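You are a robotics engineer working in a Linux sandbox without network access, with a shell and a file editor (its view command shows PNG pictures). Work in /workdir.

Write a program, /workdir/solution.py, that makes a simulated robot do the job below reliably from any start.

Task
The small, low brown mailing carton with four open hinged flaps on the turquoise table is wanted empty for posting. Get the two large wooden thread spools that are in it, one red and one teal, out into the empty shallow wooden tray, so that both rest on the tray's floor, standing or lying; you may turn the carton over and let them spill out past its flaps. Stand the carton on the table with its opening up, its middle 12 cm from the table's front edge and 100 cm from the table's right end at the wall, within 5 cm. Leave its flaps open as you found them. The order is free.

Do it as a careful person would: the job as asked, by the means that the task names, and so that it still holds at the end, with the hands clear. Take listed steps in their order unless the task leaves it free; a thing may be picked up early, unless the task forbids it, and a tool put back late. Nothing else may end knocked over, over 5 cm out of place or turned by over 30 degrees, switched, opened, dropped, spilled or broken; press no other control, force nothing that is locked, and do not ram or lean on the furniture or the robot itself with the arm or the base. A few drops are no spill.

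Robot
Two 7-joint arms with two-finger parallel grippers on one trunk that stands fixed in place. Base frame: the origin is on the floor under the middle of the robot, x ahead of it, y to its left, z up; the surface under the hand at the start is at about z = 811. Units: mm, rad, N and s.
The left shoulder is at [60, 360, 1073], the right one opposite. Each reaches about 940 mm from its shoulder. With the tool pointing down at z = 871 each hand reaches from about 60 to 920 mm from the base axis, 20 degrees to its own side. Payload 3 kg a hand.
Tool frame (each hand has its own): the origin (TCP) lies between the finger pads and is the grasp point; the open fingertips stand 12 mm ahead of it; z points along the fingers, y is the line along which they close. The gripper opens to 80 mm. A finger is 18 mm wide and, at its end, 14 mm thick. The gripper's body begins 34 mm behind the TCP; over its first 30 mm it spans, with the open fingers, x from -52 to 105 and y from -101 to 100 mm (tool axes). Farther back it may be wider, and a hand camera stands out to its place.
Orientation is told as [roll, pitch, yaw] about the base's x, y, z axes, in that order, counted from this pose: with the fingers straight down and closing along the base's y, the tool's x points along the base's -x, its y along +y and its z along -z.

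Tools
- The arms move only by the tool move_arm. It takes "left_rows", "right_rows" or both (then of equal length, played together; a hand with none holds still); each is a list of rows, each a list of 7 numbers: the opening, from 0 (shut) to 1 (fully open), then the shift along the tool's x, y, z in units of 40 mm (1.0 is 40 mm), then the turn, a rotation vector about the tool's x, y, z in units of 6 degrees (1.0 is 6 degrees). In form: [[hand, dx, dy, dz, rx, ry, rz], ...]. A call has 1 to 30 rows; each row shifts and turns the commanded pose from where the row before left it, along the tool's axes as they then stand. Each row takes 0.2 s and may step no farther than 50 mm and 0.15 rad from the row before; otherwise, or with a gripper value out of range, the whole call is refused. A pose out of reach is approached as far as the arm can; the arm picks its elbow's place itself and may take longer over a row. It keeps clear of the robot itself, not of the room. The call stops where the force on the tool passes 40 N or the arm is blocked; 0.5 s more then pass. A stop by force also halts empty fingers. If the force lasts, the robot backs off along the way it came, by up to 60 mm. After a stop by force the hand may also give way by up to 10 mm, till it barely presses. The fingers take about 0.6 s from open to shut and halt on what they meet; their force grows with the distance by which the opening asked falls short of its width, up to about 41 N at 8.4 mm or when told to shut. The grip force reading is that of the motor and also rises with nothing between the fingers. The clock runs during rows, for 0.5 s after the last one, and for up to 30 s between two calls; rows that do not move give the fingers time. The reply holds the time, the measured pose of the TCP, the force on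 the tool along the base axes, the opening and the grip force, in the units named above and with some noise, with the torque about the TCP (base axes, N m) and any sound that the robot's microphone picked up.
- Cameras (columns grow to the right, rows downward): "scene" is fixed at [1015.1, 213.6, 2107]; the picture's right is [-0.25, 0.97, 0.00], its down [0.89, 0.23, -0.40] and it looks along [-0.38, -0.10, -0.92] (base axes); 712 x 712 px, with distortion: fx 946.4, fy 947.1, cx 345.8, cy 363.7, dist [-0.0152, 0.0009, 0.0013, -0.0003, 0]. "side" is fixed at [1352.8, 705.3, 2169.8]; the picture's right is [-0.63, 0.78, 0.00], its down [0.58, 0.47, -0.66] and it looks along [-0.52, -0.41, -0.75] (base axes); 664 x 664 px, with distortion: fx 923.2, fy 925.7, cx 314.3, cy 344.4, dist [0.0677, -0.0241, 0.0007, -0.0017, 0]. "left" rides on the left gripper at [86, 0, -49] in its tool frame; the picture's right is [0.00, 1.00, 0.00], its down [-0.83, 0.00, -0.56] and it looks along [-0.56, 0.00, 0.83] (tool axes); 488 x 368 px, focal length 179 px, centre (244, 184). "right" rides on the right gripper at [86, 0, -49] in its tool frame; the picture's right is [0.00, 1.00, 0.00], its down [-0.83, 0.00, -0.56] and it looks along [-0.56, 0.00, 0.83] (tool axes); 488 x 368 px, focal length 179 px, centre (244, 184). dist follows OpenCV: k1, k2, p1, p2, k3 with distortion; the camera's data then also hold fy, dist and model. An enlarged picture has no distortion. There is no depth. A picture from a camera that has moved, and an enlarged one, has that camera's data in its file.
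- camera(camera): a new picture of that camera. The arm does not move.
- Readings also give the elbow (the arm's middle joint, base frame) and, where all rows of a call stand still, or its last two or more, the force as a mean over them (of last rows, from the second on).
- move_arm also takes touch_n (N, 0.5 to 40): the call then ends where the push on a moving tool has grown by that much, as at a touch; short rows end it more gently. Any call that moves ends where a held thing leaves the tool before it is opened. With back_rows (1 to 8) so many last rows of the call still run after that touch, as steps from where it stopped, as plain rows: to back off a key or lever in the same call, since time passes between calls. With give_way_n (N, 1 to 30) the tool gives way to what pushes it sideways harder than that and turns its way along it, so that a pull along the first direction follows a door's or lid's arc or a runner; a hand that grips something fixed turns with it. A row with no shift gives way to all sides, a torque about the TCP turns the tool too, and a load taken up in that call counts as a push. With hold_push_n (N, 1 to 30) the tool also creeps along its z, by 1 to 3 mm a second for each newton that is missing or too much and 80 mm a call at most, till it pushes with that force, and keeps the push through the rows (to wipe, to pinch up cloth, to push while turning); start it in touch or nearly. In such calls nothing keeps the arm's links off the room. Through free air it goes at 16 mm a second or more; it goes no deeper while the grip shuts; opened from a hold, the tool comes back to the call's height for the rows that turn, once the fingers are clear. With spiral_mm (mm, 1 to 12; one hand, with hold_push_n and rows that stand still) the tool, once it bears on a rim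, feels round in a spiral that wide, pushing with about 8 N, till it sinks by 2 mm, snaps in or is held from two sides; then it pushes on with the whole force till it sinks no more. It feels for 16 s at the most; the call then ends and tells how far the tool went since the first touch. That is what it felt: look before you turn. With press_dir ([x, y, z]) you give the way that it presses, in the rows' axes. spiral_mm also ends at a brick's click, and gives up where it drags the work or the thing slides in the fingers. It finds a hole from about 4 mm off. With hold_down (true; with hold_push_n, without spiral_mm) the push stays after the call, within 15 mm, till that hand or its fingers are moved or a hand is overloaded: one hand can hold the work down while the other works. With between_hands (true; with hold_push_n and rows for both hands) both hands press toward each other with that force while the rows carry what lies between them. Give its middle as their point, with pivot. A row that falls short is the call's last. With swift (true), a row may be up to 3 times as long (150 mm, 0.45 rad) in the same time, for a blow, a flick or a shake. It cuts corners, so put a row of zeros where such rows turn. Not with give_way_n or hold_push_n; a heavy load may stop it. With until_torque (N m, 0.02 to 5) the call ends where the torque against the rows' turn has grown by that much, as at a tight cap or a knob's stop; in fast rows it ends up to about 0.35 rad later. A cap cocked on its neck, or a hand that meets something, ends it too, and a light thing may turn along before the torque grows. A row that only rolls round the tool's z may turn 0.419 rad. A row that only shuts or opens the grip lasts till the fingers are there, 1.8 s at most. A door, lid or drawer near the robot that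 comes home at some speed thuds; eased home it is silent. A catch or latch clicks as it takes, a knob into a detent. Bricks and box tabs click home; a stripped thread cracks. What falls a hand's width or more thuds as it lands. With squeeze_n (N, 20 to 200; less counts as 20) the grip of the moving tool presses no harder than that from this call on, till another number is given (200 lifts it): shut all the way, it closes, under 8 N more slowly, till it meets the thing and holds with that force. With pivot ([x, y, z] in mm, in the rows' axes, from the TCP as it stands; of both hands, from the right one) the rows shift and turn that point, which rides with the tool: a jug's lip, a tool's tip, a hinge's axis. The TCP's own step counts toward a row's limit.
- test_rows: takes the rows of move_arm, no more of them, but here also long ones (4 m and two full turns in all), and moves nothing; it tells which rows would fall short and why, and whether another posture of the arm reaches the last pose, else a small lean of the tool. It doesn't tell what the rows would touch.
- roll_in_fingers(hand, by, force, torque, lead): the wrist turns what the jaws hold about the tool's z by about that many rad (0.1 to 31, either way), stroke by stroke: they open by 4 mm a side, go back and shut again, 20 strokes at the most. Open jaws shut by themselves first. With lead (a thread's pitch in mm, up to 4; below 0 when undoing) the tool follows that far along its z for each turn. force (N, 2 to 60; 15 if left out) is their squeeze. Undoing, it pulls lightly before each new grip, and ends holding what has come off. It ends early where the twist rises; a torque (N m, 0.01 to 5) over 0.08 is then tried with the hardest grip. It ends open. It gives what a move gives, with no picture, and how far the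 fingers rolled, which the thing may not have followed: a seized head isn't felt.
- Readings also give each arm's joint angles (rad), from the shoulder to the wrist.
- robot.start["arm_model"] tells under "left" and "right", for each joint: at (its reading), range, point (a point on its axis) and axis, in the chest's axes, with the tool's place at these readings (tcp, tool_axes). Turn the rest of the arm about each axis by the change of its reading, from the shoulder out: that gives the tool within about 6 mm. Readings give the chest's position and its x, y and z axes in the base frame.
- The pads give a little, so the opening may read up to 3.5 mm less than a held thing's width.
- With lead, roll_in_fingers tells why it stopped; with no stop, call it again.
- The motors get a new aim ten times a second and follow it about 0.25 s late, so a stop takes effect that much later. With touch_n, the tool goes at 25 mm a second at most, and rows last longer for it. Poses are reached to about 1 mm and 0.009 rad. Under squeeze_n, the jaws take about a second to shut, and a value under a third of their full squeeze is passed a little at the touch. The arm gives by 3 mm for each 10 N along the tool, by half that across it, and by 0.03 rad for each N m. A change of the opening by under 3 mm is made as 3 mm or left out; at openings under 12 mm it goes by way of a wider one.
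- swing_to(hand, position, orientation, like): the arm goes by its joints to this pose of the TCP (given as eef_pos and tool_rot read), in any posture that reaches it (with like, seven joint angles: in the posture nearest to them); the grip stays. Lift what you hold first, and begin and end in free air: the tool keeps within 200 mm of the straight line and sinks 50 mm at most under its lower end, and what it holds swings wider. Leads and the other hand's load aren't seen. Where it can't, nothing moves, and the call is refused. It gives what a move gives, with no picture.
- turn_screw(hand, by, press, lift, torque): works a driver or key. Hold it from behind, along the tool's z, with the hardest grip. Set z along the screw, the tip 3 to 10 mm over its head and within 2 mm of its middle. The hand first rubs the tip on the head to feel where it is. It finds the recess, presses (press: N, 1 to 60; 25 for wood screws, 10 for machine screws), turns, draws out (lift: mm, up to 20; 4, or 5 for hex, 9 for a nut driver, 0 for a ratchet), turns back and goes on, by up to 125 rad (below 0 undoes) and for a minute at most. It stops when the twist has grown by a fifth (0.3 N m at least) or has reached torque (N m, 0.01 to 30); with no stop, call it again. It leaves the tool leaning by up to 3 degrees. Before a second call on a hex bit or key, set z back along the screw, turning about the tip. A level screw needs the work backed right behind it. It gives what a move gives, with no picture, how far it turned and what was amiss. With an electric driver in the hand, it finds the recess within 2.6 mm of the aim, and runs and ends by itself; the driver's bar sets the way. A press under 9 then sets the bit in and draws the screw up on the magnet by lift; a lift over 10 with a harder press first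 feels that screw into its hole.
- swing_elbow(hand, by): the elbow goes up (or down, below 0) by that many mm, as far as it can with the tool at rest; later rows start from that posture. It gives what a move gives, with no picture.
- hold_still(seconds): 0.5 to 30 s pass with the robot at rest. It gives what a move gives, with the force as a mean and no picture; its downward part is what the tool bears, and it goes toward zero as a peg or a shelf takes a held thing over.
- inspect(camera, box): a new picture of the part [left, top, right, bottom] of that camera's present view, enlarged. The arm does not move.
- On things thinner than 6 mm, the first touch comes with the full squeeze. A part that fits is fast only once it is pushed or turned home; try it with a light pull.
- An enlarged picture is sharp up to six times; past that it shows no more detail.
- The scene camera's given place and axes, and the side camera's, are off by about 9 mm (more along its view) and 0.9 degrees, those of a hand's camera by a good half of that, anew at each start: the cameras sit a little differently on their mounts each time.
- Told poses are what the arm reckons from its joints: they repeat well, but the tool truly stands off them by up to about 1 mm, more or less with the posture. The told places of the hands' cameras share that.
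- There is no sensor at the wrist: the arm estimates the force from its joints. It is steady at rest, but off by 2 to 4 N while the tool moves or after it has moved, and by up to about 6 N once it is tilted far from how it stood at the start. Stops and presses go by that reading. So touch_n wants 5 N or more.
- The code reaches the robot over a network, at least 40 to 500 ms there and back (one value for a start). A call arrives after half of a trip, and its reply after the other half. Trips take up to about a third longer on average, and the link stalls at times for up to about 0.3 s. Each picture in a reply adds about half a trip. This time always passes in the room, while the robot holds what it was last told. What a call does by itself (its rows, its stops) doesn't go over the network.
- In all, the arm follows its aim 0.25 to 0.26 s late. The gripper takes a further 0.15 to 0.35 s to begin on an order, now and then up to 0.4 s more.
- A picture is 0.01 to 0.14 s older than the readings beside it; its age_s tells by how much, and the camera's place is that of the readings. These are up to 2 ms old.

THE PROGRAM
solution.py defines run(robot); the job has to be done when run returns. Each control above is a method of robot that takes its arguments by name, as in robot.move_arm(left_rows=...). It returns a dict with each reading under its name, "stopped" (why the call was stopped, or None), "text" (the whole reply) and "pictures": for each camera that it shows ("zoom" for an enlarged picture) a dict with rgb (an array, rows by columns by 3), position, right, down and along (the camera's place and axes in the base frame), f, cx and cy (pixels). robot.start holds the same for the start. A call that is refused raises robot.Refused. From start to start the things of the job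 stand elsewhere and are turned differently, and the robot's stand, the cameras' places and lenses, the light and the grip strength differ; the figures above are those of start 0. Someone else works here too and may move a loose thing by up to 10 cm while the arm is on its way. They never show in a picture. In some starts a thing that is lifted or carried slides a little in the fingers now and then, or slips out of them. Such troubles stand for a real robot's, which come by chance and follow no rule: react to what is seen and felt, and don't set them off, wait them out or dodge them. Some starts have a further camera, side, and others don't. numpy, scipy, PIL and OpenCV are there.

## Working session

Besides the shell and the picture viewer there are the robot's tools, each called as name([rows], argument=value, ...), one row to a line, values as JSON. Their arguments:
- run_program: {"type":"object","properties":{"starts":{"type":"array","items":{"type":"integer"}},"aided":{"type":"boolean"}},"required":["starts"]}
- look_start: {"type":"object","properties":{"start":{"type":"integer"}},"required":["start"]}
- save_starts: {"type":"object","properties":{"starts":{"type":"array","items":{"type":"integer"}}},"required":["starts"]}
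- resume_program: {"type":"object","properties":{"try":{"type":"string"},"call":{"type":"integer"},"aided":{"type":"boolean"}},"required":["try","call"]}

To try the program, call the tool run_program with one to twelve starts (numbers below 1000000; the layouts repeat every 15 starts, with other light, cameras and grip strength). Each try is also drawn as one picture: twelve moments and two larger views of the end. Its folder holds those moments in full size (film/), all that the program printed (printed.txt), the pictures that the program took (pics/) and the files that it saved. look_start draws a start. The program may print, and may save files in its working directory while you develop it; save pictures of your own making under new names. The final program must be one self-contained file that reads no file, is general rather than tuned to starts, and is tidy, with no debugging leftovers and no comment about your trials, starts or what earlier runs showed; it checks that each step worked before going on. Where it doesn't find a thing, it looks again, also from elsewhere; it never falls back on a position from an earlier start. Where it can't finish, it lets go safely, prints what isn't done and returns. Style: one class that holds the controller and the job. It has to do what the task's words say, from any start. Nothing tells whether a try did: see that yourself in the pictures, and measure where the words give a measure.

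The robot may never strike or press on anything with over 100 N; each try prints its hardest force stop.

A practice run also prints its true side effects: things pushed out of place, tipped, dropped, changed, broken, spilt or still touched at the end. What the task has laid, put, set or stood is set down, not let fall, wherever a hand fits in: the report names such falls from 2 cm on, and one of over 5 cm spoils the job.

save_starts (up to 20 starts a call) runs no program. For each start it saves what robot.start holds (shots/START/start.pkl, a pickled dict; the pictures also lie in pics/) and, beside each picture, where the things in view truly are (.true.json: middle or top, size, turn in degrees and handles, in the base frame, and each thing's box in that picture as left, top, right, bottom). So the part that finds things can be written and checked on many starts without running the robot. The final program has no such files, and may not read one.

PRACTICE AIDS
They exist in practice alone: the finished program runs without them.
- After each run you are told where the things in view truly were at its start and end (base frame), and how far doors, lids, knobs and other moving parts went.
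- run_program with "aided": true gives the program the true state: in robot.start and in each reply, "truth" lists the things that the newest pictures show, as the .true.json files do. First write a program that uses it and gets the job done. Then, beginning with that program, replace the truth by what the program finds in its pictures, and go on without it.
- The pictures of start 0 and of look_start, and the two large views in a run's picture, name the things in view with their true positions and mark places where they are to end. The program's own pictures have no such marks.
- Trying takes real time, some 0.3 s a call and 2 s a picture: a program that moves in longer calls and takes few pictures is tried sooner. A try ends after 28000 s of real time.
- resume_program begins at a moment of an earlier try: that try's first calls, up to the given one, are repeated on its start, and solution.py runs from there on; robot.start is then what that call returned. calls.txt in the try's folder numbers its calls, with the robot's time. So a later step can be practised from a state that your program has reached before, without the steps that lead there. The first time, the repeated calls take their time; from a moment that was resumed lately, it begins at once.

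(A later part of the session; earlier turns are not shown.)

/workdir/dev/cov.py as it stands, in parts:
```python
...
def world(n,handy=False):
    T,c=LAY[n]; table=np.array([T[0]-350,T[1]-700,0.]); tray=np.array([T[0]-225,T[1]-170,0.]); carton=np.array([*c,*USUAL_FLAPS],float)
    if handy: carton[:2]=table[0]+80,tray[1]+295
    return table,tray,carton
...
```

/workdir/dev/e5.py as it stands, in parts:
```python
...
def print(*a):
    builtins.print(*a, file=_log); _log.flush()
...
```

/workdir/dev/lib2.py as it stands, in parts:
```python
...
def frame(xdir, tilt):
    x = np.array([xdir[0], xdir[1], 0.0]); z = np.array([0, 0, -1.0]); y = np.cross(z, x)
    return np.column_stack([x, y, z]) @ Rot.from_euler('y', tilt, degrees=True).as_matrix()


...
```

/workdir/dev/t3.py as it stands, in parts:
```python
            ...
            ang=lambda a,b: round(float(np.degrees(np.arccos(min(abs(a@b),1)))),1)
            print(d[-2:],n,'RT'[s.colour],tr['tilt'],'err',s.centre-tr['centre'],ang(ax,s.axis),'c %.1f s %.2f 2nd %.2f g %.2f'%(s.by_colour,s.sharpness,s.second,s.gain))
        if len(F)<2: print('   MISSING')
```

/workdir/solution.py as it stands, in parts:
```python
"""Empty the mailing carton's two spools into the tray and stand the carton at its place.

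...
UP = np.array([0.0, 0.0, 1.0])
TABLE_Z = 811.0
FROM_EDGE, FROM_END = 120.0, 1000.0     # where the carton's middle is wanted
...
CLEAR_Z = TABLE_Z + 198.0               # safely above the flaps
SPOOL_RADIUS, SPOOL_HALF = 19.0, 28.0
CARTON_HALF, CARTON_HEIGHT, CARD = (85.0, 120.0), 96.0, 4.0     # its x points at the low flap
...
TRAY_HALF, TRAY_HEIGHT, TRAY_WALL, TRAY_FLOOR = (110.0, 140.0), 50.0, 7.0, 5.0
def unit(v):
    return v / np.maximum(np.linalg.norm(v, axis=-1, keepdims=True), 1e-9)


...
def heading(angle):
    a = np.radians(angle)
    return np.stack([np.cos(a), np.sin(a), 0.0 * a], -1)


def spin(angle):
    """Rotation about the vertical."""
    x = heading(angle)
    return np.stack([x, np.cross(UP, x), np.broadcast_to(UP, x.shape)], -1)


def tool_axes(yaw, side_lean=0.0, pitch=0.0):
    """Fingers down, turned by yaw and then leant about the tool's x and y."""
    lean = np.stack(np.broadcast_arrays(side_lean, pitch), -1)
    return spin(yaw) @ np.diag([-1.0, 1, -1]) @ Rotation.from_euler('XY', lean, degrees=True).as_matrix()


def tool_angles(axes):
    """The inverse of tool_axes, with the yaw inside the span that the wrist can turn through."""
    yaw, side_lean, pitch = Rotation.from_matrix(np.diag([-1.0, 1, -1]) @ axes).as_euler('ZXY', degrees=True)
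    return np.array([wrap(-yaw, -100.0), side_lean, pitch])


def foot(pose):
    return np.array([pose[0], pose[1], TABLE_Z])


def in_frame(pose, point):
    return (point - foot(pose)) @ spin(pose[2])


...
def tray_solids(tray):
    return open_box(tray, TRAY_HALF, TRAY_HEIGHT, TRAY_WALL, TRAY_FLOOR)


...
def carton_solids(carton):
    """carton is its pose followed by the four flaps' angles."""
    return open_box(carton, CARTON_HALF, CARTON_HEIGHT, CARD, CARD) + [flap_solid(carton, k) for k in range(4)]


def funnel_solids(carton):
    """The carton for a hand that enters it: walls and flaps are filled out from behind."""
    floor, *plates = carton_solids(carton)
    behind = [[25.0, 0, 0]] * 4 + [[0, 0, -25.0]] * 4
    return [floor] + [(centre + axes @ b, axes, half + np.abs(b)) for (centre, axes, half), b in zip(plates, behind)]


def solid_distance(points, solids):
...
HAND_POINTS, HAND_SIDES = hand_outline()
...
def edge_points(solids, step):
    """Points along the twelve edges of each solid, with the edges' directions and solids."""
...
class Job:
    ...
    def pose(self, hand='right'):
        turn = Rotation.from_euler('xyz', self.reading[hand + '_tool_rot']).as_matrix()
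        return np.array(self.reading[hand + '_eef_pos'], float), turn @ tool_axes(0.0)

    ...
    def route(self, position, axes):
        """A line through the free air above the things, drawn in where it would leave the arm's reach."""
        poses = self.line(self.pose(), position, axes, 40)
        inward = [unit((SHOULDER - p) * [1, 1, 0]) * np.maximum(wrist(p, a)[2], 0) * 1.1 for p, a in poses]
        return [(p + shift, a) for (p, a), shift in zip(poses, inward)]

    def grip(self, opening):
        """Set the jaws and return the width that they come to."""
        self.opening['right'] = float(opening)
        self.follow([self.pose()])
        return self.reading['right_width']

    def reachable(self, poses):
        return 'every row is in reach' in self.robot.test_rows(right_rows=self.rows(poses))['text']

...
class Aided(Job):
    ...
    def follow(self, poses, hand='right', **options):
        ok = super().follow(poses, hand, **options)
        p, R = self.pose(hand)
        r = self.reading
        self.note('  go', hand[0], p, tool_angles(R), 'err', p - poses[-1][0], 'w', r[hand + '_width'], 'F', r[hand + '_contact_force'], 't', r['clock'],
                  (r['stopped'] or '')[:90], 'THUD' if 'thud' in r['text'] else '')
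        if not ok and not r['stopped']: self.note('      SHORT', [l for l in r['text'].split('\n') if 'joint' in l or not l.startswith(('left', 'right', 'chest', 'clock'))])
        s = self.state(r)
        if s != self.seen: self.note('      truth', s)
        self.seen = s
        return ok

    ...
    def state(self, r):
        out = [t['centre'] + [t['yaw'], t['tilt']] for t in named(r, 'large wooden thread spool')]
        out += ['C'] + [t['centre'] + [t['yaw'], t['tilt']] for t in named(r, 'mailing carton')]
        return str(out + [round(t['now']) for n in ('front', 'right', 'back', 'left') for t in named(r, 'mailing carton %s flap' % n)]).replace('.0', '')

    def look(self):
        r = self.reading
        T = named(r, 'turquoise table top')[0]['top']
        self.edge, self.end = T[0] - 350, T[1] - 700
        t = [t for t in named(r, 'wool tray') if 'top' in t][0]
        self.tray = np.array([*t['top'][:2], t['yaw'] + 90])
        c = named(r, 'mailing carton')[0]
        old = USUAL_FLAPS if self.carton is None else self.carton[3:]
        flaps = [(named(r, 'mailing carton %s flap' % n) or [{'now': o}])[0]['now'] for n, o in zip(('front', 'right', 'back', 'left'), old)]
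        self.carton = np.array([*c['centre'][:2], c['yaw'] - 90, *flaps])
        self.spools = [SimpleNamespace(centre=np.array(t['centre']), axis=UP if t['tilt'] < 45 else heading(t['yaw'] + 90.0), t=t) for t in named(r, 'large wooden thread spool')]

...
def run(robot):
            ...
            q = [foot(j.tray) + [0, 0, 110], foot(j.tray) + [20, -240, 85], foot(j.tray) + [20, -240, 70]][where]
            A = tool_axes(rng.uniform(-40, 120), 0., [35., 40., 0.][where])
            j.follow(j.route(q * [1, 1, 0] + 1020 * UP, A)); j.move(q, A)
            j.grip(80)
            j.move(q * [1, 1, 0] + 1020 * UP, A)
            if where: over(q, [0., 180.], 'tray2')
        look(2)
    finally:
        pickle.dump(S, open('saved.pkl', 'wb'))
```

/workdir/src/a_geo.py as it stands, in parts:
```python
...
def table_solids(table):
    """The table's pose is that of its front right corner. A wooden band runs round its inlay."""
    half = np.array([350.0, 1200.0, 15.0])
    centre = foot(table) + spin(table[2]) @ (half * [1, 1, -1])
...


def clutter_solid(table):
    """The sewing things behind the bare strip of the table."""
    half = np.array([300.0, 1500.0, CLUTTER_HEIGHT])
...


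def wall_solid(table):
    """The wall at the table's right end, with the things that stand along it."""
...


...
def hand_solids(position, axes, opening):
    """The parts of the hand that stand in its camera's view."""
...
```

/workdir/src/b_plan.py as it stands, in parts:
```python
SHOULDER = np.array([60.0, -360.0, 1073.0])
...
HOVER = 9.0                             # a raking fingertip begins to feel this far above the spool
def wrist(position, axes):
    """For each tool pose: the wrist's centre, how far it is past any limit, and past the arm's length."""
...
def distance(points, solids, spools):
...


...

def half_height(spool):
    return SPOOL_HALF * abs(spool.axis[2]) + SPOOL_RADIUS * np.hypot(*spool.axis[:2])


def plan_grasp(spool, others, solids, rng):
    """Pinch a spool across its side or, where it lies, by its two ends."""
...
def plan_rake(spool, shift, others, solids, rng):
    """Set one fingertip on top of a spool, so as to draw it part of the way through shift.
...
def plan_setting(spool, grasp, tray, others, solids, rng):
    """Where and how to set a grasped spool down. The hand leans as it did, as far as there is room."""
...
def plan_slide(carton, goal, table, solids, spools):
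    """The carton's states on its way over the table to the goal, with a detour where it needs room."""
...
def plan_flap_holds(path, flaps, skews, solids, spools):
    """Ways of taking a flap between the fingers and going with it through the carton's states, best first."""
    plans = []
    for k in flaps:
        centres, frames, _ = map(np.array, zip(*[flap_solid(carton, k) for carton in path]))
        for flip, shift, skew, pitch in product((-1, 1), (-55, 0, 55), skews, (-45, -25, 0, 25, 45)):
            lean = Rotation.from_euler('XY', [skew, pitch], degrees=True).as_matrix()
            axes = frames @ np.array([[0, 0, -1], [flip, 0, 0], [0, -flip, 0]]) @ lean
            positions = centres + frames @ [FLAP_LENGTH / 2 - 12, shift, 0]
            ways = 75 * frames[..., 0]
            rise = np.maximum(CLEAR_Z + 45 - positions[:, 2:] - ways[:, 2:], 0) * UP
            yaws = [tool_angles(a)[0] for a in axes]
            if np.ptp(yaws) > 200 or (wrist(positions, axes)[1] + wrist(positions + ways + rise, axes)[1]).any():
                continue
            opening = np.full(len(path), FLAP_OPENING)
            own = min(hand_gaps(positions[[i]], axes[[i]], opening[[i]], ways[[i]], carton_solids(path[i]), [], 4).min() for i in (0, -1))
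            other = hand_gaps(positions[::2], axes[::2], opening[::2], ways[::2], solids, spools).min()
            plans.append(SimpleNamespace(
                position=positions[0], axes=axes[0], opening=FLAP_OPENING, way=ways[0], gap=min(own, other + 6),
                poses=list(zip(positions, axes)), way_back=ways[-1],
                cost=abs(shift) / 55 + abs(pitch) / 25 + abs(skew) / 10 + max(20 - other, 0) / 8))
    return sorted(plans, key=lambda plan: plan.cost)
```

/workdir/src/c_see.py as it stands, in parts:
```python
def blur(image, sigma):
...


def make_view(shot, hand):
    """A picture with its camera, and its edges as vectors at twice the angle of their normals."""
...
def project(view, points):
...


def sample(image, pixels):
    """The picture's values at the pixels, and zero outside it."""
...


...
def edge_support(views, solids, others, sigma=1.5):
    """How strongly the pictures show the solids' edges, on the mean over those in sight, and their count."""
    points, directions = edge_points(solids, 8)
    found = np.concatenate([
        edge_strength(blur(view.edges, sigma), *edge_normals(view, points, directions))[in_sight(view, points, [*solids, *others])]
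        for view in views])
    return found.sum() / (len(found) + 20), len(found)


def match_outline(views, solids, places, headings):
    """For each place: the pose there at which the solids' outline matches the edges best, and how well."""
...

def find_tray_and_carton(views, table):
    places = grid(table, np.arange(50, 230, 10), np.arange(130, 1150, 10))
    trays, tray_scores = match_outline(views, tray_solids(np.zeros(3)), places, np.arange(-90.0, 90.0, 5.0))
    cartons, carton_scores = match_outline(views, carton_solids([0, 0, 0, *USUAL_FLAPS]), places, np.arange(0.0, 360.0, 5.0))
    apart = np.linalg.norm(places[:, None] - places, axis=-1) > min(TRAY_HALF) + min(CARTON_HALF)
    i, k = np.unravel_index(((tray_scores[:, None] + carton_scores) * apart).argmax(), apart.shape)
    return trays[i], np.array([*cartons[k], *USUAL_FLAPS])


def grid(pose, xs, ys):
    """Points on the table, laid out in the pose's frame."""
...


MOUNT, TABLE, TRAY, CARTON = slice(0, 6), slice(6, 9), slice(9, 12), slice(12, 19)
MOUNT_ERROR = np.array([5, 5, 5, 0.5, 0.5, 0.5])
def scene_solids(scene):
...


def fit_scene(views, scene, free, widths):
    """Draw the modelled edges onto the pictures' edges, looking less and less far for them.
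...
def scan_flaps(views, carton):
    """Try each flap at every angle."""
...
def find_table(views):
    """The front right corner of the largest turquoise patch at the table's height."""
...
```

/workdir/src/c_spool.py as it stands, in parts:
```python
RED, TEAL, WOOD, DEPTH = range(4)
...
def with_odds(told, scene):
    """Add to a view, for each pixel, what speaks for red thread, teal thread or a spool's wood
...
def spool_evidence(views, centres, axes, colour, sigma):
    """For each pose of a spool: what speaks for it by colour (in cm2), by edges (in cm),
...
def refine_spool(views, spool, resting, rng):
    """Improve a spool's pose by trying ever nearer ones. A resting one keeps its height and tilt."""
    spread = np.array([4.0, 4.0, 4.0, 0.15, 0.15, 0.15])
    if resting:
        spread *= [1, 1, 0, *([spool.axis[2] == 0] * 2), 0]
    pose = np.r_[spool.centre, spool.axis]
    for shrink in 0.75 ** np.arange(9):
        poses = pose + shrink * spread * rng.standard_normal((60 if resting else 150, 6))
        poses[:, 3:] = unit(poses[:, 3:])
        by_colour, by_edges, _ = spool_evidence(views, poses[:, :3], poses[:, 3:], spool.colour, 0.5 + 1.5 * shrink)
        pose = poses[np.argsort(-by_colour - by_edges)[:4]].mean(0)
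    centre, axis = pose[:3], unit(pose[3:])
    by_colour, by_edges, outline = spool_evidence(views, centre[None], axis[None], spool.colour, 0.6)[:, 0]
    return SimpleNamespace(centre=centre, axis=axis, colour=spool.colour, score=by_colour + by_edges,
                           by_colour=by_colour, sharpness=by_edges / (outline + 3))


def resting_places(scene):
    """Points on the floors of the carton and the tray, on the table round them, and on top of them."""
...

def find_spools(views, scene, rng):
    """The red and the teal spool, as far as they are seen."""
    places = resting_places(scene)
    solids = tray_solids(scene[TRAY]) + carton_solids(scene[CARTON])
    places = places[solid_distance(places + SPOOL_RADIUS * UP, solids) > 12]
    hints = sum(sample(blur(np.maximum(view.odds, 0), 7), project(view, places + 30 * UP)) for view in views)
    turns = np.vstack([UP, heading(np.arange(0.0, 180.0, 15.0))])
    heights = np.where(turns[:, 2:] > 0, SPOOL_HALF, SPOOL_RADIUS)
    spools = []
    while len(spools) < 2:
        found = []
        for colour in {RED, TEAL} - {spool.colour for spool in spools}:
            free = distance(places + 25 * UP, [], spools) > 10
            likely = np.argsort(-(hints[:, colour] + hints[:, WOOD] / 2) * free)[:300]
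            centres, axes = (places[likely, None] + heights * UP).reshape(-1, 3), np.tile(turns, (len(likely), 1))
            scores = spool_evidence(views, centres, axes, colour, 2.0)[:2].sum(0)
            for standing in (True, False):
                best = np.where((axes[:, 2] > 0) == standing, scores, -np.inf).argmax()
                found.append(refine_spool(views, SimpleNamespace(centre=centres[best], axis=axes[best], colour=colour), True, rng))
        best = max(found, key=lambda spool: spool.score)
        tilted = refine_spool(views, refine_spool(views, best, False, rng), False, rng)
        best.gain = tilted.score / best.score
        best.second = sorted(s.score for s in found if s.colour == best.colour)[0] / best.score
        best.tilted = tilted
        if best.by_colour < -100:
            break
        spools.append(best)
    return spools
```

```bash
cd /workdir && sed -i 's/carton\[:2\]=table\[0\]+80,tray\[1\]+295/carton[:2]=table[0]+80,min(carton[1],tray[1]+145-(edge_points(carton_solids(carton),12)[0][:,1].min()-carton[1]))/' dev/cov.py && export OMP_NUM_THREADS=1 && (nohup sh -c "python3 dev/cov.py 5 h; python3 dev/cov.py 2 h" > dev/cov0.txt 2>&1 &) ; sleep 3
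python3 - <<'E'
s=open('src/b_plan.py').read()
s=s.replace('''def half_height(spool):''','''def overhead(position, axes):
    """The position, raised as far as the open hand needs to be clear of the flaps."""
    lowest = position[2] + ((HAND_POINTS + np.outer(HAND_SIDES, [0, 40, 0])) @ axes[2]).min()
    return position + max(CLEAR_Z - lowest, 0) * UP


def half_height(spool):''')
s=s.replace('''            rise = np.maximum(CLEAR_Z + 45 - positions[:, 2:] - ways[:, 2:], 0) * UP
            yaws = [tool_angles(a)[0] for a in axes]
            if np.ptp(yaws) > 200 or (wrist(positions, axes)[1] + wrist(positions + ways + rise, axes)[1]).any():
''','''            tops = np.array([overhead(p, a) for p, a in zip(positions + ways, axes)])
            if np.ptp([tool_angles(a)[0] for a in axes]) > 200 or (wrist(positions, axes)[1] + wrist(tops, axes)[1]).any():
''')
s=s.replace("poses=list(zip(positions, axes)), way_back=ways[-1],","poses=list(zip(positions, axes)),")
open('src/b_plan.py','w').write(s)

s=open('src/c_spool.py').read()
a=s.index('def find_spools')
s=s[:a]+'''def find_spools(views, scene, colours, rng):
    """The spools of these colours, as far as they are seen."""
    places = resting_places(scene)
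    places = places[solid_distance(places + SPOOL_RADIUS * UP, tray_solids(scene[TRAY]) + carton_solids(scene[CARTON])) > 12]
    hints = sum(sample(blur(np.maximum(view.odds, 0), 7), project(view, places + 30 * UP)) for view in views)
    turns = np.vstack([UP, heading(np.arange(0.0, 180.0, 15.0))])
    heights = np.where(turns[:, 2:] > 0, SPOOL_HALF, SPOOL_RADIUS)
    spools = []
    for _ in colours:
        found = []
        for colour in set(colours) - {spool.colour for spool in spools}:
            free = distance(places + 25 * UP, [], spools) > 10
            likely = np.argsort(-(hints[:, colour] + hints[:, WOOD] / 2) * free)[:300]
            centres, axes = (places[likely, None] + heights * UP).reshape(-1, 3), np.tile(turns, (len(likely), 1))
            scores = spool_evidence(views, centres, axes, colour, 2.0)[:2].sum(0)
            for standing in (True, False):
                i = np.where((axes[:, 2] > 0) == standing, scores, -np.inf).argmax()
                found.append(refine_spool(views, SimpleNamespace(centre=centres[i], axis=axes[i], colour=colour), True, rng))
        best = max(found, key=lambda spool: spool.score)
        if best.sharpness < 0.8:
            tilted = [refine_spool(views, refine_spool(views, spool, False, rng), False, rng)
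                      for spool in found if spool.colour == best.colour]
            best = max([best] + [spool for spool in tilted if spool.score > 1.2 * best.score], key=lambda spool: spool.score)
        if best.by_colour > 0.5 and best.sharpness > 0.4:
            spools.append(best)
    return spools
'''
s=s.replace("spread = np.array([4.0, 4.0, 4.0, 0.15, 0.15, 0.15])","spread = np.repeat([4.0, 0.15] if resting else [7.0, 0.3], 3)")
open('src/c_spool.py','w').write(s)
E
cat > src/d_job.py <<'E'
PARKED = np.array([330.0, 560.0, 1220.0])                   # the left hand, out of the way
SURVEY_SPOTS = [[(520, -400), (520, 30)], [(440, -330), (440, 170)], [(580, -430), (580, -50)]]
SURVEY_Z, LOOK_Z = TABLE_Z + 390.0, TABLE_Z + 270.0
PLACE_TOLERANCE, FLAP_TOLERANCE = 20.0, 8.0
LEAST_SUPPORT = 0.55                                        # of a thing's edges in the pictures
MOST_STEPS, MOST_SPOOL_STEPS = 40, 30


class Job:
    """Looks, takes the next step that is due, and looks again, till nothing is left to do."""

    def __init__(self, robot):
        self.robot = robot
        self.reading = robot.start
        self.opening = {hand: min(robot.start[hand + '_width'], 80.0) for hand in ('left', 'right')}
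        self.rng = np.random.default_rng(0)
        self.scene = np.zeros(CARTON.stop)
        self.mount, self.table, self.tray, self.carton = (self.scene[part] for part in (MOUNT, TABLE, TRAY, CARTON))
        self.flaps_found = None
        self.spools = []
        self.grasp = None               # the last spool taken, and the plan by which it was
        self.stalls = 0                 # tries at the spools since one of them last moved
        self.spare_turns = [0, 25, -25]

    # Moving

    def pose(self, hand='right'):
        turn = Rotation.from_euler('xyz', self.reading[hand + '_tool_rot']).as_matrix()
        return np.array(self.reading[hand + '_eef_pos'], float), turn @ tool_axes(0.0)

    def rows(self, poses, hand='right'):
        poses = [self.pose(hand), *poses]
        return [[self.opening[hand] / 80, *map(float, (b - a) @ old / 40),
                 *map(float, Rotation.from_matrix(old.T @ new).as_rotvec(degrees=True) / 6)]
                for (a, old), (b, new) in zip(poses, poses[1:])]

    @staticmethod
    def line(start, end, step):
        """Poses on a straight line, turning the way round that the wrist can go."""
        first, last = tool_angles(start[1]), tool_angles(end[1])
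        count = int(np.ceil(max(np.linalg.norm(end[0] - start[0]) / step, np.abs(last - first).sum() / 8.2, 1)))
        return [(start[0] + (end[0] - start[0]) * s, tool_axes(*(first + (last - first) * s)))
                for s in np.arange(1, count + 1) / count]

    def follow(self, poses, step=48.0, hand='right', **options):
        """Go through the poses. Returns whether the way was gone to its end."""
        poses = [pose for a, b in zip([self.pose(hand), *poses], poses) for pose in self.line(a, b, step)]
        for i in range(0, len(poses), 30):
            self.reading = self.robot.move_arm(**{hand + '_rows': self.rows(poses[i:i + 30], hand)}, **options)
            if self.reading['stopped'] or np.linalg.norm(self.pose(hand)[0] - poses[i:i + 30][-1][0]) > 8:
                return False
        return True

    def move(self, position, step=48.0, **options):
        return self.follow([(position, self.pose()[1])], step, **options)

    def route(self, position, axes):
        """A line through the free air above the things, drawn in where it would leave the arm's reach."""
        poses = self.line(self.pose(), (position, axes), 40)
        return [(p + unit((SHOULDER - p) * [1, 1, 0]) * 1.1 * wrist(p, a)[2], a) for p, a in poses]

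    def grip(self, opening):
        """Set the jaws and return the width that they come to."""
        self.opening['right'] = float(opening)
        self.follow([self.pose()])
        return self.reading['right_width']

    def holding(self):
        return self.opening['right'] == 0 and self.reading['right_width'] > 25

    def way_in(self, plan):
        """From the free air to where the plan's last straight way begins."""
        begin = plan.position + plan.way
        return self.route(overhead(begin, plan.axes), plan.axes) + [(begin, plan.axes)]

    def approach(self, plan, short_by):
        """Come along the plan's way, and stop so many mm before its end."""
        if not self.holding():
            self.opening['right'] = float(plan.opening)
        return self.follow(self.way_in(plan)) and self.follow([(plan.position + short_by * unit(plan.way), plan.axes)], 25)

    def leave(self, position):
        """Go out by way of the position, and on up into the free air."""
        axes = self.pose()[1]
        return self.follow([(position, axes), (overhead(position, axes), axes)], 25)

    def first_reachable(self, plans, least_gap):
        for plan in [plan for plan in plans if plan.gap >= least_gap][:4]:
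            poses = self.way_in(plan)[::-3][::-1] + getattr(plan, 'poses', [(plan.position, plan.axes)])[::-4][::-1]
            if 'every row is in reach' in self.robot.test_rows(right_rows=self.rows(poses[-30:]))['text']:
                return plan
        return None

    # Looking

    def picture(self):
        position, axes = self.pose()
        hand = hand_solids(position, axes, self.reading['right_width'])
        if self.holding():
            hand.append((position + 18 * axes[:, 2], axes, np.full(3, 40.0)))
        return make_view(self.robot.camera(camera='right')['pictures']['right'], hand)

    def view_from(self, position, axes):
        if not self.holding():
            self.opening['right'] = 80.0
        poses = self.route(position, axes)
        self.follow(poses + poses[-1:])
        return self.picture()

    def views_round(self, place, yaws, z=LOOK_Z):
        """Pictures of a place from several sides, beginning with the yaw that is nearest."""
        backward = tool_angles(self.pose()[1])[0] > np.mean(yaws)
        return [self.view_from(np.array([*place[:2], z]) - 30 * heading(yaw), tool_axes(yaw)) for yaw in yaws[::-1 if backward else 1]]

    def close_views(self):
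        """The views of the tray and those of the carton."""
        stops = [(self.tray, (0.0, 150.0)), (self.carton, (-35.0, 85.0, 205.0))]
        order = sorted(range(2), key=lambda i: np.linalg.norm(stops[i][0][:2] - self.pose()[0][:2]))
        views = {i: self.views_round(*stops[i]) for i in order}
        return views[0], views[1]

    def mounted(self, views):
        return [mounted(view, self.mount) for view in views]

    def support(self, views, solids):
        return edge_support(self.mounted(views), solids, scene_solids(self.scene))

    def settle_fit(self, tray_views, carton_views, more_views, free):
        """Finish fitting the scene, flaps included. Returns whether the pictures bear it out."""
        self.carton[:] = scan_flaps(self.mounted(carton_views), self.carton)
        self.scene[:] = fit_scene(tray_views + carton_views + more_views, self.scene, free, [3, 2, 2, 1.5, 1.5, 1.2, 1.2])
        return min(self.support(tray_views, tray_solids(self.tray)),
                   self.support(carton_views, carton_solids(self.carton))) > LEAST_SUPPORT

    def survey(self):
        """Find the table, the tray and the carton from high up, and where the camera truly sits."""
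        for spots in SURVEY_SPOTS:
            wide = [self.view_from(np.array([*spot, SURVEY_Z]), tool_axes(0.0, 0.0, 15.0)) for spot in spots]
            table = find_table(self.mounted(wide))
            if table is None:
                continue
            self.table[:] = table
            self.tray[:], self.carton[:] = find_tray_and_carton(self.mounted(wide), table)
            self.scene[:] = fit_scene(wide, self.scene, [TABLE, TRAY, CARTON_POSE], [6, 5, 4, 3, 2])
            tray_views, carton_views = self.close_views()
            self.scene[:] = fit_scene(wide + tray_views + carton_views, self.scene, [MOUNT, TABLE, TRAY, CARTON_POSE],
                                      [8, 6, 6, 5, 4, 3, 3, 2])
            if self.settle_fit(tray_views, carton_views, wide, [MOUNT, TABLE, TRAY, CARTON]):
                self.locate_spools(tray_views + carton_views)
                return True
            self.mount[:] = 0
        return False

    def look(self):
        """Find everything again near where it last was, or else afresh."""
        tray_views, carton_views = self.close_views()
        self.tray[:] = match_nearby(self.mounted(tray_views), self.tray, tray_solids(np.zeros(3)))
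        self.carton[:3] = match_nearby(self.mounted(carton_views), self.carton, carton_solids([0, 0, 0, *self.carton[3:]]))
        self.scene[:] = fit_scene(tray_views + carton_views, self.scene, [TRAY, CARTON_POSE], [6, 5, 4, 3, 2])
        if not self.settle_fit(tray_views, carton_views, [], [TRAY, CARTON]):
            return self.survey()
        self.locate_spools(tray_views + carton_views)
        return True

    def locate_spools(self, views):
        """Find the spools; while one is missing, look from more sides and then along the table."""
        colours = {RED, TEAL} - ({self.grasp[0].colour} if self.holding() else set())
        views = [with_odds(view, self.scene) for view in views]
        between = (self.tray + self.carton[:3]) / 2
        side = spin(self.table[2]) @ [0, 230, 0]
        further = [[(self.carton, (25.0, 145.0)), (between, (-10.0, 170.0))],
                   [(foot(self.tray) - 0.8 * side, (-60.0, 90.0)), (foot(self.carton) + side, (-40.0, 100.0))]]
        self.spools = find_spools(views, self.scene, colours, self.rng)
        while len(self.spools) < len(colours) and further:
            views += [with_odds(view, self.scene) for stop in further.pop(0) for view in self.views_round(*stop)]
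            self.spools = find_spools(views, self.scene, colours, self.rng)

    def spool_still_there(self, spool):
        seen = refine_spool([with_odds(self.picture(), self.scene)], spool, True, self.rng)
        return seen.outline < 4 or (np.linalg.norm(seen.centre - spool.centre) < 5 and seen.sharpness > 0.3)

    def still_there(self, solids):
        return self.support([self.picture()], solids) > 0.3

    # The state of the job

    def in_carton(self, spool):
        return (np.abs(in_frame(self.carton, spool.centre)) < [*CARTON_HALF, CARTON_HEIGHT]).all()

    def in_tray(self, spool):
        return (np.abs(in_frame(self.tray, spool.centre)) < [*TRAY_HALF, TRAY_FLOOR + SPOOL_HALF + 6]).all()

    def others(self, spool):
        return [other for other in self.spools if other.colour != spool.colour]

    def surroundings(self):
        return [clutter_solid(self.table), wall_solid(self.table), *tray_solids(self.tray)]

    def obstacles(self, spool, give):
        """What the hand keeps off on its way to a spool, if it may push the flaps back by give."""
        carton = self.carton.copy()
        carton[3:] = np.maximum(carton[3:], np.minimum(self.flaps_found + give, 170) * (give > 0))
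        return [table_solids(self.table)[0], *self.surroundings(),
                *(funnel_solids(carton) if self.in_carton(spool) else carton_solids(self.carton))]

    def misplacement(self):
        return np.linalg.norm(in_frame(self.table, foot(self.carton))[:2] - [FROM_EDGE, FROM_END])

    def undone(self):
        faults = ['the %s spool is not seen in the tray' % name for colour, name in ((RED, 'red'), (TEAL, 'teal'))
                  if not any(spool.colour == colour and self.in_tray(spool) for spool in self.spools)]
        if self.misplacement() > 2 * PLACE_TOLERANCE:
            faults.append('the carton is %.0f mm from its place' % self.misplacement())
        if np.abs(self.carton[3:] - self.flaps_found).max() > FLAP_TOLERANCE:
            faults.append('a flap does not stand as it was found')
        return faults

    # The steps. Each returns whether it found something to try; the next look tells how it went.

    def fetch(self, spools, give, least_gap):
        """Pinch the spool that is easiest to take, and bring it to the tray."""
        options = []
        for spool in spools:
            plan = self.first_reachable(plan_grasp(spool, self.others(spool), self.obstacles(spool, give), self.rng), least_gap)
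            if plan:
                options.append((spool, plan))
        if not options:
            return False
        spool, plan = self.grasp = min(options, key=lambda option: option[1].cost)
        if self.approach(plan, 45) and self.spool_still_there(spool) and self.move(plan.position, touch_n=7):
            if self.grip(0) < 25:
                self.grip(plan.opening)
        if not self.leave(plan.position + plan.way) and not self.holding():
            self.leave(plan.position + plan.way)
        if self.holding():
            self.deliver()
        return True

    def deliver(self):
        spool, grasp = self.grasp
        solids = [solid for solid in self.surroundings() if solid[0][2] + solid[2][2] > TABLE_Z + 20] + carton_solids(self.carton)
        plan = self.first_reachable(plan_setting(spool, grasp, self.tray, self.others(spool), solids, self.rng), 5)
        if plan is None:
            self.put_back()
        elif self.approach(plan, 100) and self.still_there(tray_solids(self.tray)):
            self.set_down(plan, 28)
        elif self.pose()[0][2] < plan.position[2] + plan.way[2] - 10:
            self.leave(plan.position + plan.way)
        return True

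    def set_down(self, plan, most_early):
        """Lower the spool till it bears, and let go unless that is too far above the planned place."""
        if self.move(plan.position + 30 * UP, touch_n=8):
            for force in (5, 8):
                if self.pose()[0][2] > plan.position[2] + 4 and self.holding():
                    self.move(plan.position - 14 * UP, touch_n=force)
        position = self.pose()[0]
        if position[2] < plan.position[2] + most_early:
            self.grip(plan.opening)
        self.leave(position + plan.way)

    def put_back(self):
        plan = self.grasp[1]
        self.approach(plan, 60)
        self.set_down(plan, np.inf)

    def rake(self, spools, give, least_gap):
        """Draw a spool that the jaws cannot get at toward the carton's middle with one fingertip."""
        for spool in filter(self.in_carton, spools):
            shift = (foot(self.carton) - spool.centre) * [1, 1, 0]
            if np.linalg.norm(shift) < 12:
                continue
            plan = self.first_reachable(plan_rake(spool, shift, self.others(spool), self.obstacles(spool, give), self.rng), least_gap)
            if plan is None:
                continue
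            if (self.approach(plan, 35) and self.spool_still_there(spool) and self.move(plan.position, touch_n=8)
                    and not self.move(plan.position - 2 * HOVER * UP, touch_n=5)):
                self.move(self.pose()[0] + plan.stroke, 2.5, hold_push_n=10, press_dir=(-UP @ plan.axes).tolist())
                self.move(self.pose()[0] + HOVER * UP)
            self.leave(plan.position + plan.way)
            return True
        return False

    def lead_flap(self, path, flaps, skews, opening):
        """Take one of the flaps between the fingers and go through the carton's states with it."""
        loose = [spool for spool in self.spools if not self.in_carton(spool)]
        plan = self.first_reachable(plan_flap_holds(path, flaps, skews, self.surroundings(), loose), 5)
        if plan is None:
            return False
        if self.approach(plan, 70) and self.still_there(carton_solids(self.carton)) and self.move(plan.position, touch_n=7):
            if self.grip(opening) > 1.5:
                self.follow(plan.poses[1:])
                self.carton[:] = path[np.argmin([np.linalg.norm(position - self.pose()[0]) for position, _ in plan.poses])]
            self.grip(plan.opening)
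        position, axes = self.pose()
        self.leave(position + axes @ (plan.way @ plan.axes))
        return True

    def slide_carton(self, place, turn=0.0):
        """Slide the carton by an upright flap to a place that is given in the table's frame."""
        goal = [*(foot(self.table) + spin(self.table[2]) @ [*place, 0])[:2], self.carton[2] + turn]
        loose = [spool for spool in self.spools if not self.in_carton(spool)]
        path = plan_slide(self.carton.copy(), goal, self.table, self.surroundings(), loose)
        return path is not None and self.lead_flap(path, np.flatnonzero(np.abs(self.carton[3:] - 90) < 50), [0], 0)

    def bring_near(self):
        """Give the arm an easier reach into the carton: nearer, and if that is not enough, turned."""
        while self.spare_turns:
            turn = self.spare_turns.pop(0)
            turned = self.carton + [0, 0, turn, 0, 0, 0, 0]
            here = in_frame(self.table, foot(self.carton))[:2]
            room = (in_frame(self.table, edge_points(carton_solids(turned), 12)[0])[:, 1].min()
                    - in_frame(self.table, edge_points(tray_solids(self.tray), 12)[0])[:, 1].max())
            place = np.array([80.0, here[1] - (room - 5 if turn else max(room - 5, 0))])
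            if (turn or np.linalg.norm(place - here) > 25) and self.slide_carton(place, turn):
                self.stalls = 0
                return True
        return False

    def restore_flap(self, only_inward=False):
        changes = self.flaps_found - self.carton[3:]
        for k in np.flatnonzero((changes if only_inward else np.abs(changes)) > FLAP_TOLERANCE):
            for share in (1, 0.5):
                path = np.linspace(self.carton, self.carton + np.eye(7)[3 + k] * share * (changes[k] + 2 * np.sign(changes[k])), 9)
                if self.lead_flap(path, [k], [0, -15, 15], 13):
                    return True
        return False

    def place_carton(self):
        """A carton that lies across the table is kept a little short of the things behind it."""
        short = 12 * abs(heading(self.carton[2] - self.table[2])[1])
        return self.misplacement() > PLACE_TOLERANCE and any(
            self.slide_carton([FROM_EDGE - short - x, FROM_END - y]) for x, y in ((0, 0), (3, 12), (15, 25)))

    def empty_carton(self):
        waiting = [spool for spool in self.spools if not self.in_tray(spool)]
        if not waiting:
            return False
        if self.restore_flap(only_inward=True):
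            return True
        for give, least_gap in ((0, 2.5), (15, 2.0), (35, 0.0), (35, -2.0))[self.stalls // 2:]:
            if self.fetch(waiting, give, max(least_gap, 2.0)):
                return True
            if self.spare_turns[:1] == [0] and self.bring_near(most=1):
                return True
            if self.rake(waiting, give, least_gap):
                return True
        return self.bring_near()

    def work(self):
        """Do the job and return what is left undone."""
        self.follow([(PARKED, tool_axes(0.0))], hand='left')
        if not self.survey():
            return ['the tray and the carton were not found']
        self.flaps_found = self.carton[3:].copy()
        for step in range(MOST_STEPS):
            before = self.spools
            if not ((self.holding() and self.deliver()) or (step < MOST_SPOOL_STEPS and self.empty_carton())
                    or self.restore_flap() or self.place_carton()):
                break
            if not self.look():
                return ['the tray or the carton was lost from sight']
            moved = any(np.linalg.norm(a.centre - b.centre) > 6 for a in before for b in self.spools if a.colour == b.colour)
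            self.stalls = 0 if moved else self.stalls + 1
        return self.undone()

    def run(self):
        try:
            undone = self.work()
        except self.robot.Refused as refusal:
            undone = ['the robot refused a call: %s' % refusal]
        if self.holding():
            self.put_back()
        print('Not done: %s.' % '; '.join(undone) if undone else 'Done.')
E
cat > src/e_run.py <<'E'
def run(robot):
    Job(robot).run()
E
python3 - <<'E'
s=open('/workdir/src/d_job.py').read()
s=s.replace('''    def bring_near(self):
        """Give the arm an easier reach into the carton: nearer, and if that is not enough, turned."""
        while self.spare_turns:
            turn = self.spare_turns.pop(0)
            turned = self.carton + [0, 0, turn, 0, 0, 0, 0]
            here = in_frame(self.table, foot(self.carton))[:2]
            room = (in_frame(self.table, edge_points(carton_solids(turned), 12)[0])[:, 1].min()
                    - in_frame(self.table, edge_points(tray_solids(self.tray), 12)[0])[:, 1].max())
            place = np.array([80.0, here[1] - (room - 5 if turn else max(room - 5, 0))])
            if (turn or np.linalg.norm(place - here) > 25) and self.slide_carton(place, turn):
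                self.stalls = 0
                return True
        return False
''','''    def bring_near(self, turn=0.0):
        """Give the arm an easier reach into the carton: close to the table's edge and to the tray."""
        here = in_frame(self.table, foot(self.carton))[:2]
        carton, tray = (in_frame(self.table, edge_points(solids, 12)[0])[:, 1] for solids in (
            carton_solids(self.carton + turn * np.eye(7)[2]), tray_solids(self.tray)))
        room = carton.min() - tray.max() - 5
        place = np.array([80.0, here[1] - (room if turn else max(room, 0))])
        return bool(turn or np.linalg.norm(place - here) > 40) and self.slide_carton(place, turn)
''')
s=s.replace('''            if self.fetch(waiting, give, max(least_gap, 2.0)):
                return True
            if self.spare_turns[:1] == [0] and self.bring_near(most=1):
                return True
            if self.rake(waiting, give, least_gap):
                return True
        return self.bring_near()
''','''            if self.fetch(waiting, give, max(least_gap, 2.0)) or (inside and self.bring_near()) or self.rake(inside, give, least_gap):
                return True
        while inside and self.spare_turns:
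            if self.bring_near(self.spare_turns.pop(0)):
                self.stalls = 0
                return True
        return False
''')
s=s.replace('''        if not waiting:
            return False
        if self.restore''','''        inside = [spool for spool in waiting if self.in_carton(spool)]
        if not waiting:
            return False
        if self.restore''')
s=s.replace("for spool in filter(self.in_carton, spools):","for spool in spools:").replace("self.spare_turns = [0, 25, -25]","self.spare_turns = [25.0, -25.0, -25.0]")
open('/workdir/src/d_job.py','w').write(s)
s=open('/workdir/src/c_see.py').read()
s=s.replace("MOUNT, TABLE, TRAY, CARTON = slice(0, 6), slice(6, 9), slice(9, 12), slice(12, 19)","MOUNT, TABLE, TRAY, CARTON, CARTON_POSE = slice(0, 6), slice(6, 9), slice(9, 12), slice(12, 19), slice(12, 15)")
s=s.replace("return found.sum() / (len(found) + 20), len(found)","return found.sum() / (len(found) + 20)").replace(", on the mean over those in sight, and their count.",", on the mean over those in sight.")
s=s.replace('''def find_tray_and_carton''','''def match_nearby(views, pose, solids):
    steps = np.arange(-112, 113, 8)
    poses, scores = match_outline(views, solids, grid(pose, steps, steps), pose[2] + np.arange(-32.0, 33.0, 4.0))
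    return poses[scores.argmax()]


def find_tray_and_carton''')
open('/workdir/src/c_see.py','w').write(s)
s=open('/workdir/src/c_spool.py').read()
s=s.replace("by_colour=by_colour, sharpness","by_colour=by_colour, outline=outline, sharpness")
open('/workdir/src/c_spool.py','w').write(s)
E
cat > src/x_log.py <<'E'
import pickle, time
np.set_printoptions(precision=1, suppress=True, linewidth=200)
_log = open('log.txt', 'w')
def note(*a): print(*a, file=_log, flush=True)
def named(truth, name): return [t for t in truth or [] if t['name'] == name]


class Logged(Job):
    seen = None
    shots = []
    flaps = {}

    def follow(self, poses, step=48.0, hand='right', **options):
        ok = super().follow(poses, step, hand, **options)
        p, R = self.pose(hand)
        r = self.reading
        note('    go', hand[0], p, tool_angles(R), 'err', p - poses[-1][0], 'w', r[hand + '_width'], 'F', r[hand + '_contact_force'], 't', r['clock'],
             (r['stopped'] or '')[:90], 'THUD' if 'thud' in r['text'] else '', 'SHORT' if not ok and not r['stopped'] else '')
        s = self.state(r)
        if s != self.seen: note('        truth', s)
        self.seen = s
        return ok

    def state(self, r):
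        T = r.get('truth')
        out = [t['centre'] + [t['yaw'], t['tilt']] for t in named(T, 'large wooden thread spool')]
        out += ['C'] + [t['centre'] + [t['yaw'], t['tilt']] for t in named(T, 'mailing carton')]
        out += [round(t['now']) for n in ('front', 'right', 'back', 'left') for t in named(T, 'mailing carton %s flap' % n)]
        return str(out + ['T'] + [t['top'][:2] for t in named(T, 'wool tray') if 'top' in t]).replace('.0', '')

    def picture(self):
        cam = self.robot.camera
        class R:
            def __getattr__(s, n): return getattr(real, n)
            def camera(s, **k):
                r = cam(**k); self.shots.append(dict(shot=r['pictures']['right'], truth=r.get('truth'), scene=self.scene.copy(), t=self.reading['clock'])); return r
        real, self.robot = self.robot, R()
        v = super().picture()
        self.robot = real
        self.shots[-1]['hand'] = v.hand
        return v

    def support(self, views, solids):
        s = super().support(views, solids); note('  support %.2f' % s, 'tray' if len(solids) == 5 else 'carton', len(views), 'shot', len(self.shots) - 1); return s

    def locate_spools(self, views):
        n = len(self.shots) - len(views)
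        super().locate_spools(views)
        T = sum([s['truth'] or [] for s in self.shots[n:]], [])
        for s in self.shots[n:]: s['look'] = (n, self.scene.copy())
        c = named(T, 'mailing carton')
        note('LOOK', n, len(self.shots) - n, 'tray', self.tray, 'carton', self.carton, 'err', np.r_[self.carton[:2] - c[-1]['centre'][:2]] if c else '')
        for s in self.spools:
            t = min(named(T, 'large wooden thread spool'), key=lambda t: np.linalg.norm(s.centre - t['centre']), default=None)
            note('  spool', 'RT'[s.colour], 'tray' if self.in_tray(s) else in_frame(self.carton, s.centre), np.round(s.axis @ spin(self.carton[2]), 2).tolist(),
                 'c %.1f s %.2f' % (s.by_colour, s.sharpness), *(('err', s.centre - t['centre'], 'tilt', t['tilt']) if t else ()))

    def spool_still_there(self, spool):
        global refine_spool
        real = refine_spool
        def spy(*a):
            s = real(*a); note('  last look shift', s.centre - spool.centre, 'c %.1f s %.2f outline %.1f' % (s.by_colour, s.sharpness, s.outline), 'shot', len(self.shots) - 1); return s
        refine_spool = spy
        ok = super().spool_still_there(spool)
        refine_spool = real
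        if not ok: note('  MOVED')
        return ok

    def first_reachable(self, plans, least_gap):
        plan = super().first_reachable(plans, least_gap)
        kind = 'none' if not plans else 'flap' if hasattr(plans[0], 'poses') else 'rake' if hasattr(plans[0], 'stroke') else 'set' if hasattr(plans[0], 'centre') else 'grasp'
        note('  plan', kind, least_gap, np.array([p.gap for p in plans[:4]]), *(('->', [p is plan for p in plans].index(True), plan.position, tool_angles(plan.axes), round(plan.opening), 'cost %.1f' % plan.cost, getattr(plan, 'stroke', '')) if plan else ('NO',)))
        return plan

    def approach(self, plan, short_by):
        note('ACT', 'flap' if hasattr(plan, 'poses') else 'rake' if hasattr(plan, 'stroke') else 'set' if hasattr(plan, 'centre') else 'grasp', plan.position, tool_angles(plan.axes), 'gap %.1f' % plan.gap)
        return super().approach(plan, short_by)

    def finish(self):
        note('END', self.undone(), 'miss %.1f' % self.misplacement(), 't', self.reading['clock'], 'pics', len(self.shots))
        pickle.dump(self.shots, open('saved.pkl', 'wb'))
E
cat > src/x_t1.py <<'E'
def run(robot):
    j = Logged(robot)
    try:
        j.run()
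    finally:
        j.finish()
E
cat > dev/mk.sh <<'E'
#!/bin/sh
cd /workdir/src
python3 - "$@" <<'P'
import sys
parts=['a_geo','b_plan','c_see','c_spool','d_job']+(sys.argv[1:] or ['e_run'])
open('/workdir/solution.py','w').write('\n\n\n'.join(open(p+'.py').read().strip('\n') for p in parts)+'\n')
P
python3 -m py_compile /workdir/solution.py
E
chmod +x dev/mk.sh; dev/mk.sh x_log x_t1
```

```text
(no output)
```

run_program(starts=[0,7], aided=true)

```text
start 0: the program ran to its end; ended at 325 s after 143 calls; force stops 0; side effects: none; picture: runs/015_start0/film.png
truly, at the start (base frame, mm): large wooden thread spool middle [630.0, 87.0, 843.0], turned -91.0 degrees; wool tray top [615.0, -220.0, 816.0], turned -90.0 degrees; large wooden thread spool middle [574.0, 88.0, 843.0], turned -91.0 degrees; mailing carton middle [602.0, 88.0, 859.0], turned -91.0 degrees; turquoise table top top [840.0, -50.0, 811.0], turned -90.0 degrees; mailing carton left flap middle [605.0, 222.0, 943.0], turned to 110.0 degrees (shut 0.0, open 170.0); cream sewing machine pattern dial middle [779.0, 192.0, 991.0], turned to 0.0 degrees (shut 0.0, open 90.0); small plastic thread spool middle [840.0, 275.0, 1072.0], turned -11.0 degrees; mailing carton right flap middle [599.0, -47.0, 943.0], turned to 110.0 degrees (shut 0.0, open 170.0); cream sewing machine start button middle [795.0, 432.0, 1011.0], slid to -0.0 (shut 0.0, open 4.0); mailing carton back flap middle [702.0, 86.0, 948.0], turned to 110.0 degrees (shut 0.0, open 170.0); cream sewing machine stitch length dial middle [779.0, 192.0, 916.0], turned to 90.0 degrees (shut 0.0, open 180.0); mailing carton front flap middle [476.0, 90.0, 919.0], turned to 165.2 degrees (shut 0.0, open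 170.0); cream sewing machine handwheel middle [840.0, 130.0, 991.0], turned to 0.0 degrees (shut 0.0, open 360.0); cream sewing machine foot lifter middle [798.0, 465.0, 986.0], turned to 0.0 degrees (shut 0.0, open 55.0); cream sewing machine middle [840.0, 310.0, 935.0], turned -90.0 degrees
truly, at the end (base frame, mm): large wooden thread spool middle [588.0, -305.0, 844.0], turned -140.0 degrees; wool tray top [615.0, -220.0, 816.0], turned -90.0 degrees; large wooden thread spool middle [614.0, -224.0, 844.0], turned -96.0 degrees; mailing carton middle [568.0, 52.0, 859.0], turned -91.0 degrees; turquoise table top top [840.0, -50.0, 811.0], turned -90.0 degrees; mailing carton right flap middle [567.0, -35.0, 930.0], turned to 37.7 degrees (shut 0.0, open 170.0); white carton front flap middle [825.0, -296.0, 1042.0], turned to 62.0 degrees (shut 0.0, open 170.0); wool tray middle [615.0, -220.0, 836.0], turned -90.0 degrees; mailing carton back flap middle [668.0, 51.0, 948.0], turned to 110.0 degrees (shut 0.0, open 170.0); white carton left flap middle [915.0, -207.0, 984.0], turned to -0.0 degrees (shut 0.0, open 170.0); mailing carton front flap middle [443.0, 54.0, 919.0], turned to 165.3 degrees (shut 0.0, open 170.0); quilt block middle [798.0, -82.0, 813.0], turned -86.0 degrees; white carton middle [917.0, -294.0, 899.0], turned -89.0 degrees; notions card middle [870.0, -378.0, 818.0], turned -90.0 degrees; ovenware carton front flap middle [709.0, 676.0, 1079.0], turned to -0.0 degrees (shut 0.0, open 170.0); rolled tape measure middle [775.0, -495.0, 820.0], turned -90.0 degrees
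truly, parts that move: mailing carton left flap turns from 0 (shut) to 170 (open) degrees: 110 at the start, 109.3 to 110 on the way, 109.5 at the end; cream sewing machine pattern dial turns from 0 (shut) to 90 (open) degrees: 0 at the start, 0 to 0 on the way, 0 at the end; mailing carton right flap turns from 0 (shut) to 170 (open) degrees: 110 at the start, 37.7 to 110 on the way, 37.7 at the end; cream sewing machine start button slides from 0 (shut) to 4 (open) mm: -0 at the start, -0 to -0 on the way, -0 at the end; mailing carton back flap turns from 0 (shut) to 170 (open) degrees: 110 at the start, 110 to 110 on the way, 110 at the end; cream sewing machine stitch length dial turns from 0 (shut) to 180 (open) degrees: 90 at the start, 90 to 90 on the way, 90 at the end; mailing carton front flap turns from 0 (shut) to 170 (open) degrees: 165.2 at the start, 165.2 to 165.3 on the way, 165.3 at the end; cream sewing machine handwheel turns from 0 (shut) to 360 (open) degrees: 0 at the start, 0 to 0 on the way, 0 at the end
Not done: the carton is 209 mm from its place; a flap does not stand as it was found.

start 7: the program ran to its end; ended at 221 s after 103 calls; force stops 0; side effects: none; picture: runs/015_start7/film.png
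truly, at the start (base frame, mm): large wooden thread spool middle [688.0, 110.0, 843.0], turned -90.0 degrees; wool tray top [665.0, -220.0, 816.0], turned -90.0 degrees; large wooden thread spool middle [632.0, 110.0, 843.0], turned -90.0 degrees; mailing carton middle [660.0, 110.0, 859.0], turned -90.0 degrees; turquoise table top top [890.0, -50.0, 811.0], turned -90.0 degrees; mailing carton right flap middle [660.0, -25.0, 943.0], turned to 110.0 degrees (shut 0.0, open 170.0); mailing carton left flap middle [660.0, 244.0, 943.0], turned to 110.0 degrees (shut 0.0, open 170.0); mailing carton front flap middle [534.0, 110.0, 919.0], turned to 165.2 degrees (shut 0.0, open 170.0); white carton front flap middle [875.0, -296.0, 1042.0], turned to 62.0 degrees (shut 0.0, open 170.0); wool tray middle [665.0, -220.0, 836.0], turned -90.0 degrees; mailing carton back flap middle [760.0, 110.0, 948.0], turned to 110.0 degrees (shut 0.0, open 170.0); white carton left flap middle [965.0, -207.0, 984.0], turned to -0.0 degrees (shut 0.0, open 170.0); cream sewing machine pattern dial middle [829.0, 192.0, 991.0], turned to 0.0 degrees (shut 0.0, open 90.0); small plastic thread spool middle [890.0, 275.0, 1072.0], turned -11.0 degrees; cream sewing machine start button middle [845.0, 432.0, 1011.0], slid to -0.0 (shut 0.0, open 4.0); cream sewing machine stitch length dial middle [829.0, 192.0, 916.0], turned to 90.0 degrees (shut 0.0, open 180.0)
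truly, at the end (base frame, mm): large wooden thread spool middle [647.0, -305.0, 844.0], turned -165.0 degrees; wool tray top [665.0, -220.0, 816.0], turned -90.0 degrees; large wooden thread spool middle [658.0, -221.0, 844.0], turned -90.0 degrees; mailing carton middle [659.0, 254.0, 859.0], turned -90.0 degrees; turquoise table top top [890.0, -50.0, 811.0], turned -90.0 degrees; white carton front flap middle [875.0, -296.0, 1042.0], turned to 62.0 degrees (shut 0.0, open 170.0); wool tray middle [665.0, -220.0, 836.0], turned -90.0 degrees; white carton left flap middle [965.0, -207.0, 984.0], turned to -0.0 degrees (shut 0.0, open 170.0); mailing carton right flap middle [658.0, 120.0, 943.0], turned to 110.0 degrees (shut 0.0, open 170.0); quilt block middle [848.0, -82.0, 813.0], turned -86.0 degrees; notions card middle [917.0, -296.0, 818.0], turned -90.0 degrees; white carton middle [967.0, -294.0, 899.0], turned -89.0 degrees; rolled tape measure middle [825.0, -495.0, 820.0], turned -90.0 degrees; white carton right flap middle [970.0, -480.0, 1028.0], turned to 132.0 degrees (shut 0.0, open 170.0); quilt block middle [850.0, 40.0, 813.0], turned -90.0 degrees; wound bobbin middle [940.0, -50.0, 817.0], turned -90.0 degrees
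truly, parts that move: mailing carton right flap turns from 0 (shut) to 170 (open) degrees: 110 at the start, 110 to 110.7 on the way, 110 at the end; mailing carton left flap turns from 0 (shut) to 170 (open) degrees: 110 at the start, 110 to 110 on the way, 110 at the end; mailing carton front flap turns from 0 (shut) to 170 (open) degrees: 165.2 at the start, 165.2 to 169.2 on the way, 169.2 at the end; white carton front flap turns from 0 (shut) to 170 (open) degrees: 62 at the start, 62 to 62 on the way, 62 at the end; mailing carton back flap turns from 0 (shut) to 170 (open) degrees: 110 at the start, 110 to 110 on the way, 110 at the end; white carton left flap turns from 0 (shut) to 170 (open) degrees: -0 at the start, -0 to -0 on the way, -0 at the end; cream sewing machine pattern dial turns from 0 (shut) to 90 (open) degrees: 0 at the start, 0 to 0 on the way, 0 at the end; cream sewing machine start button slides from 0 (shut) to 4 (open) mm: -0 at the start, -0 to -0 on the way, -0 at the end
Done.
```

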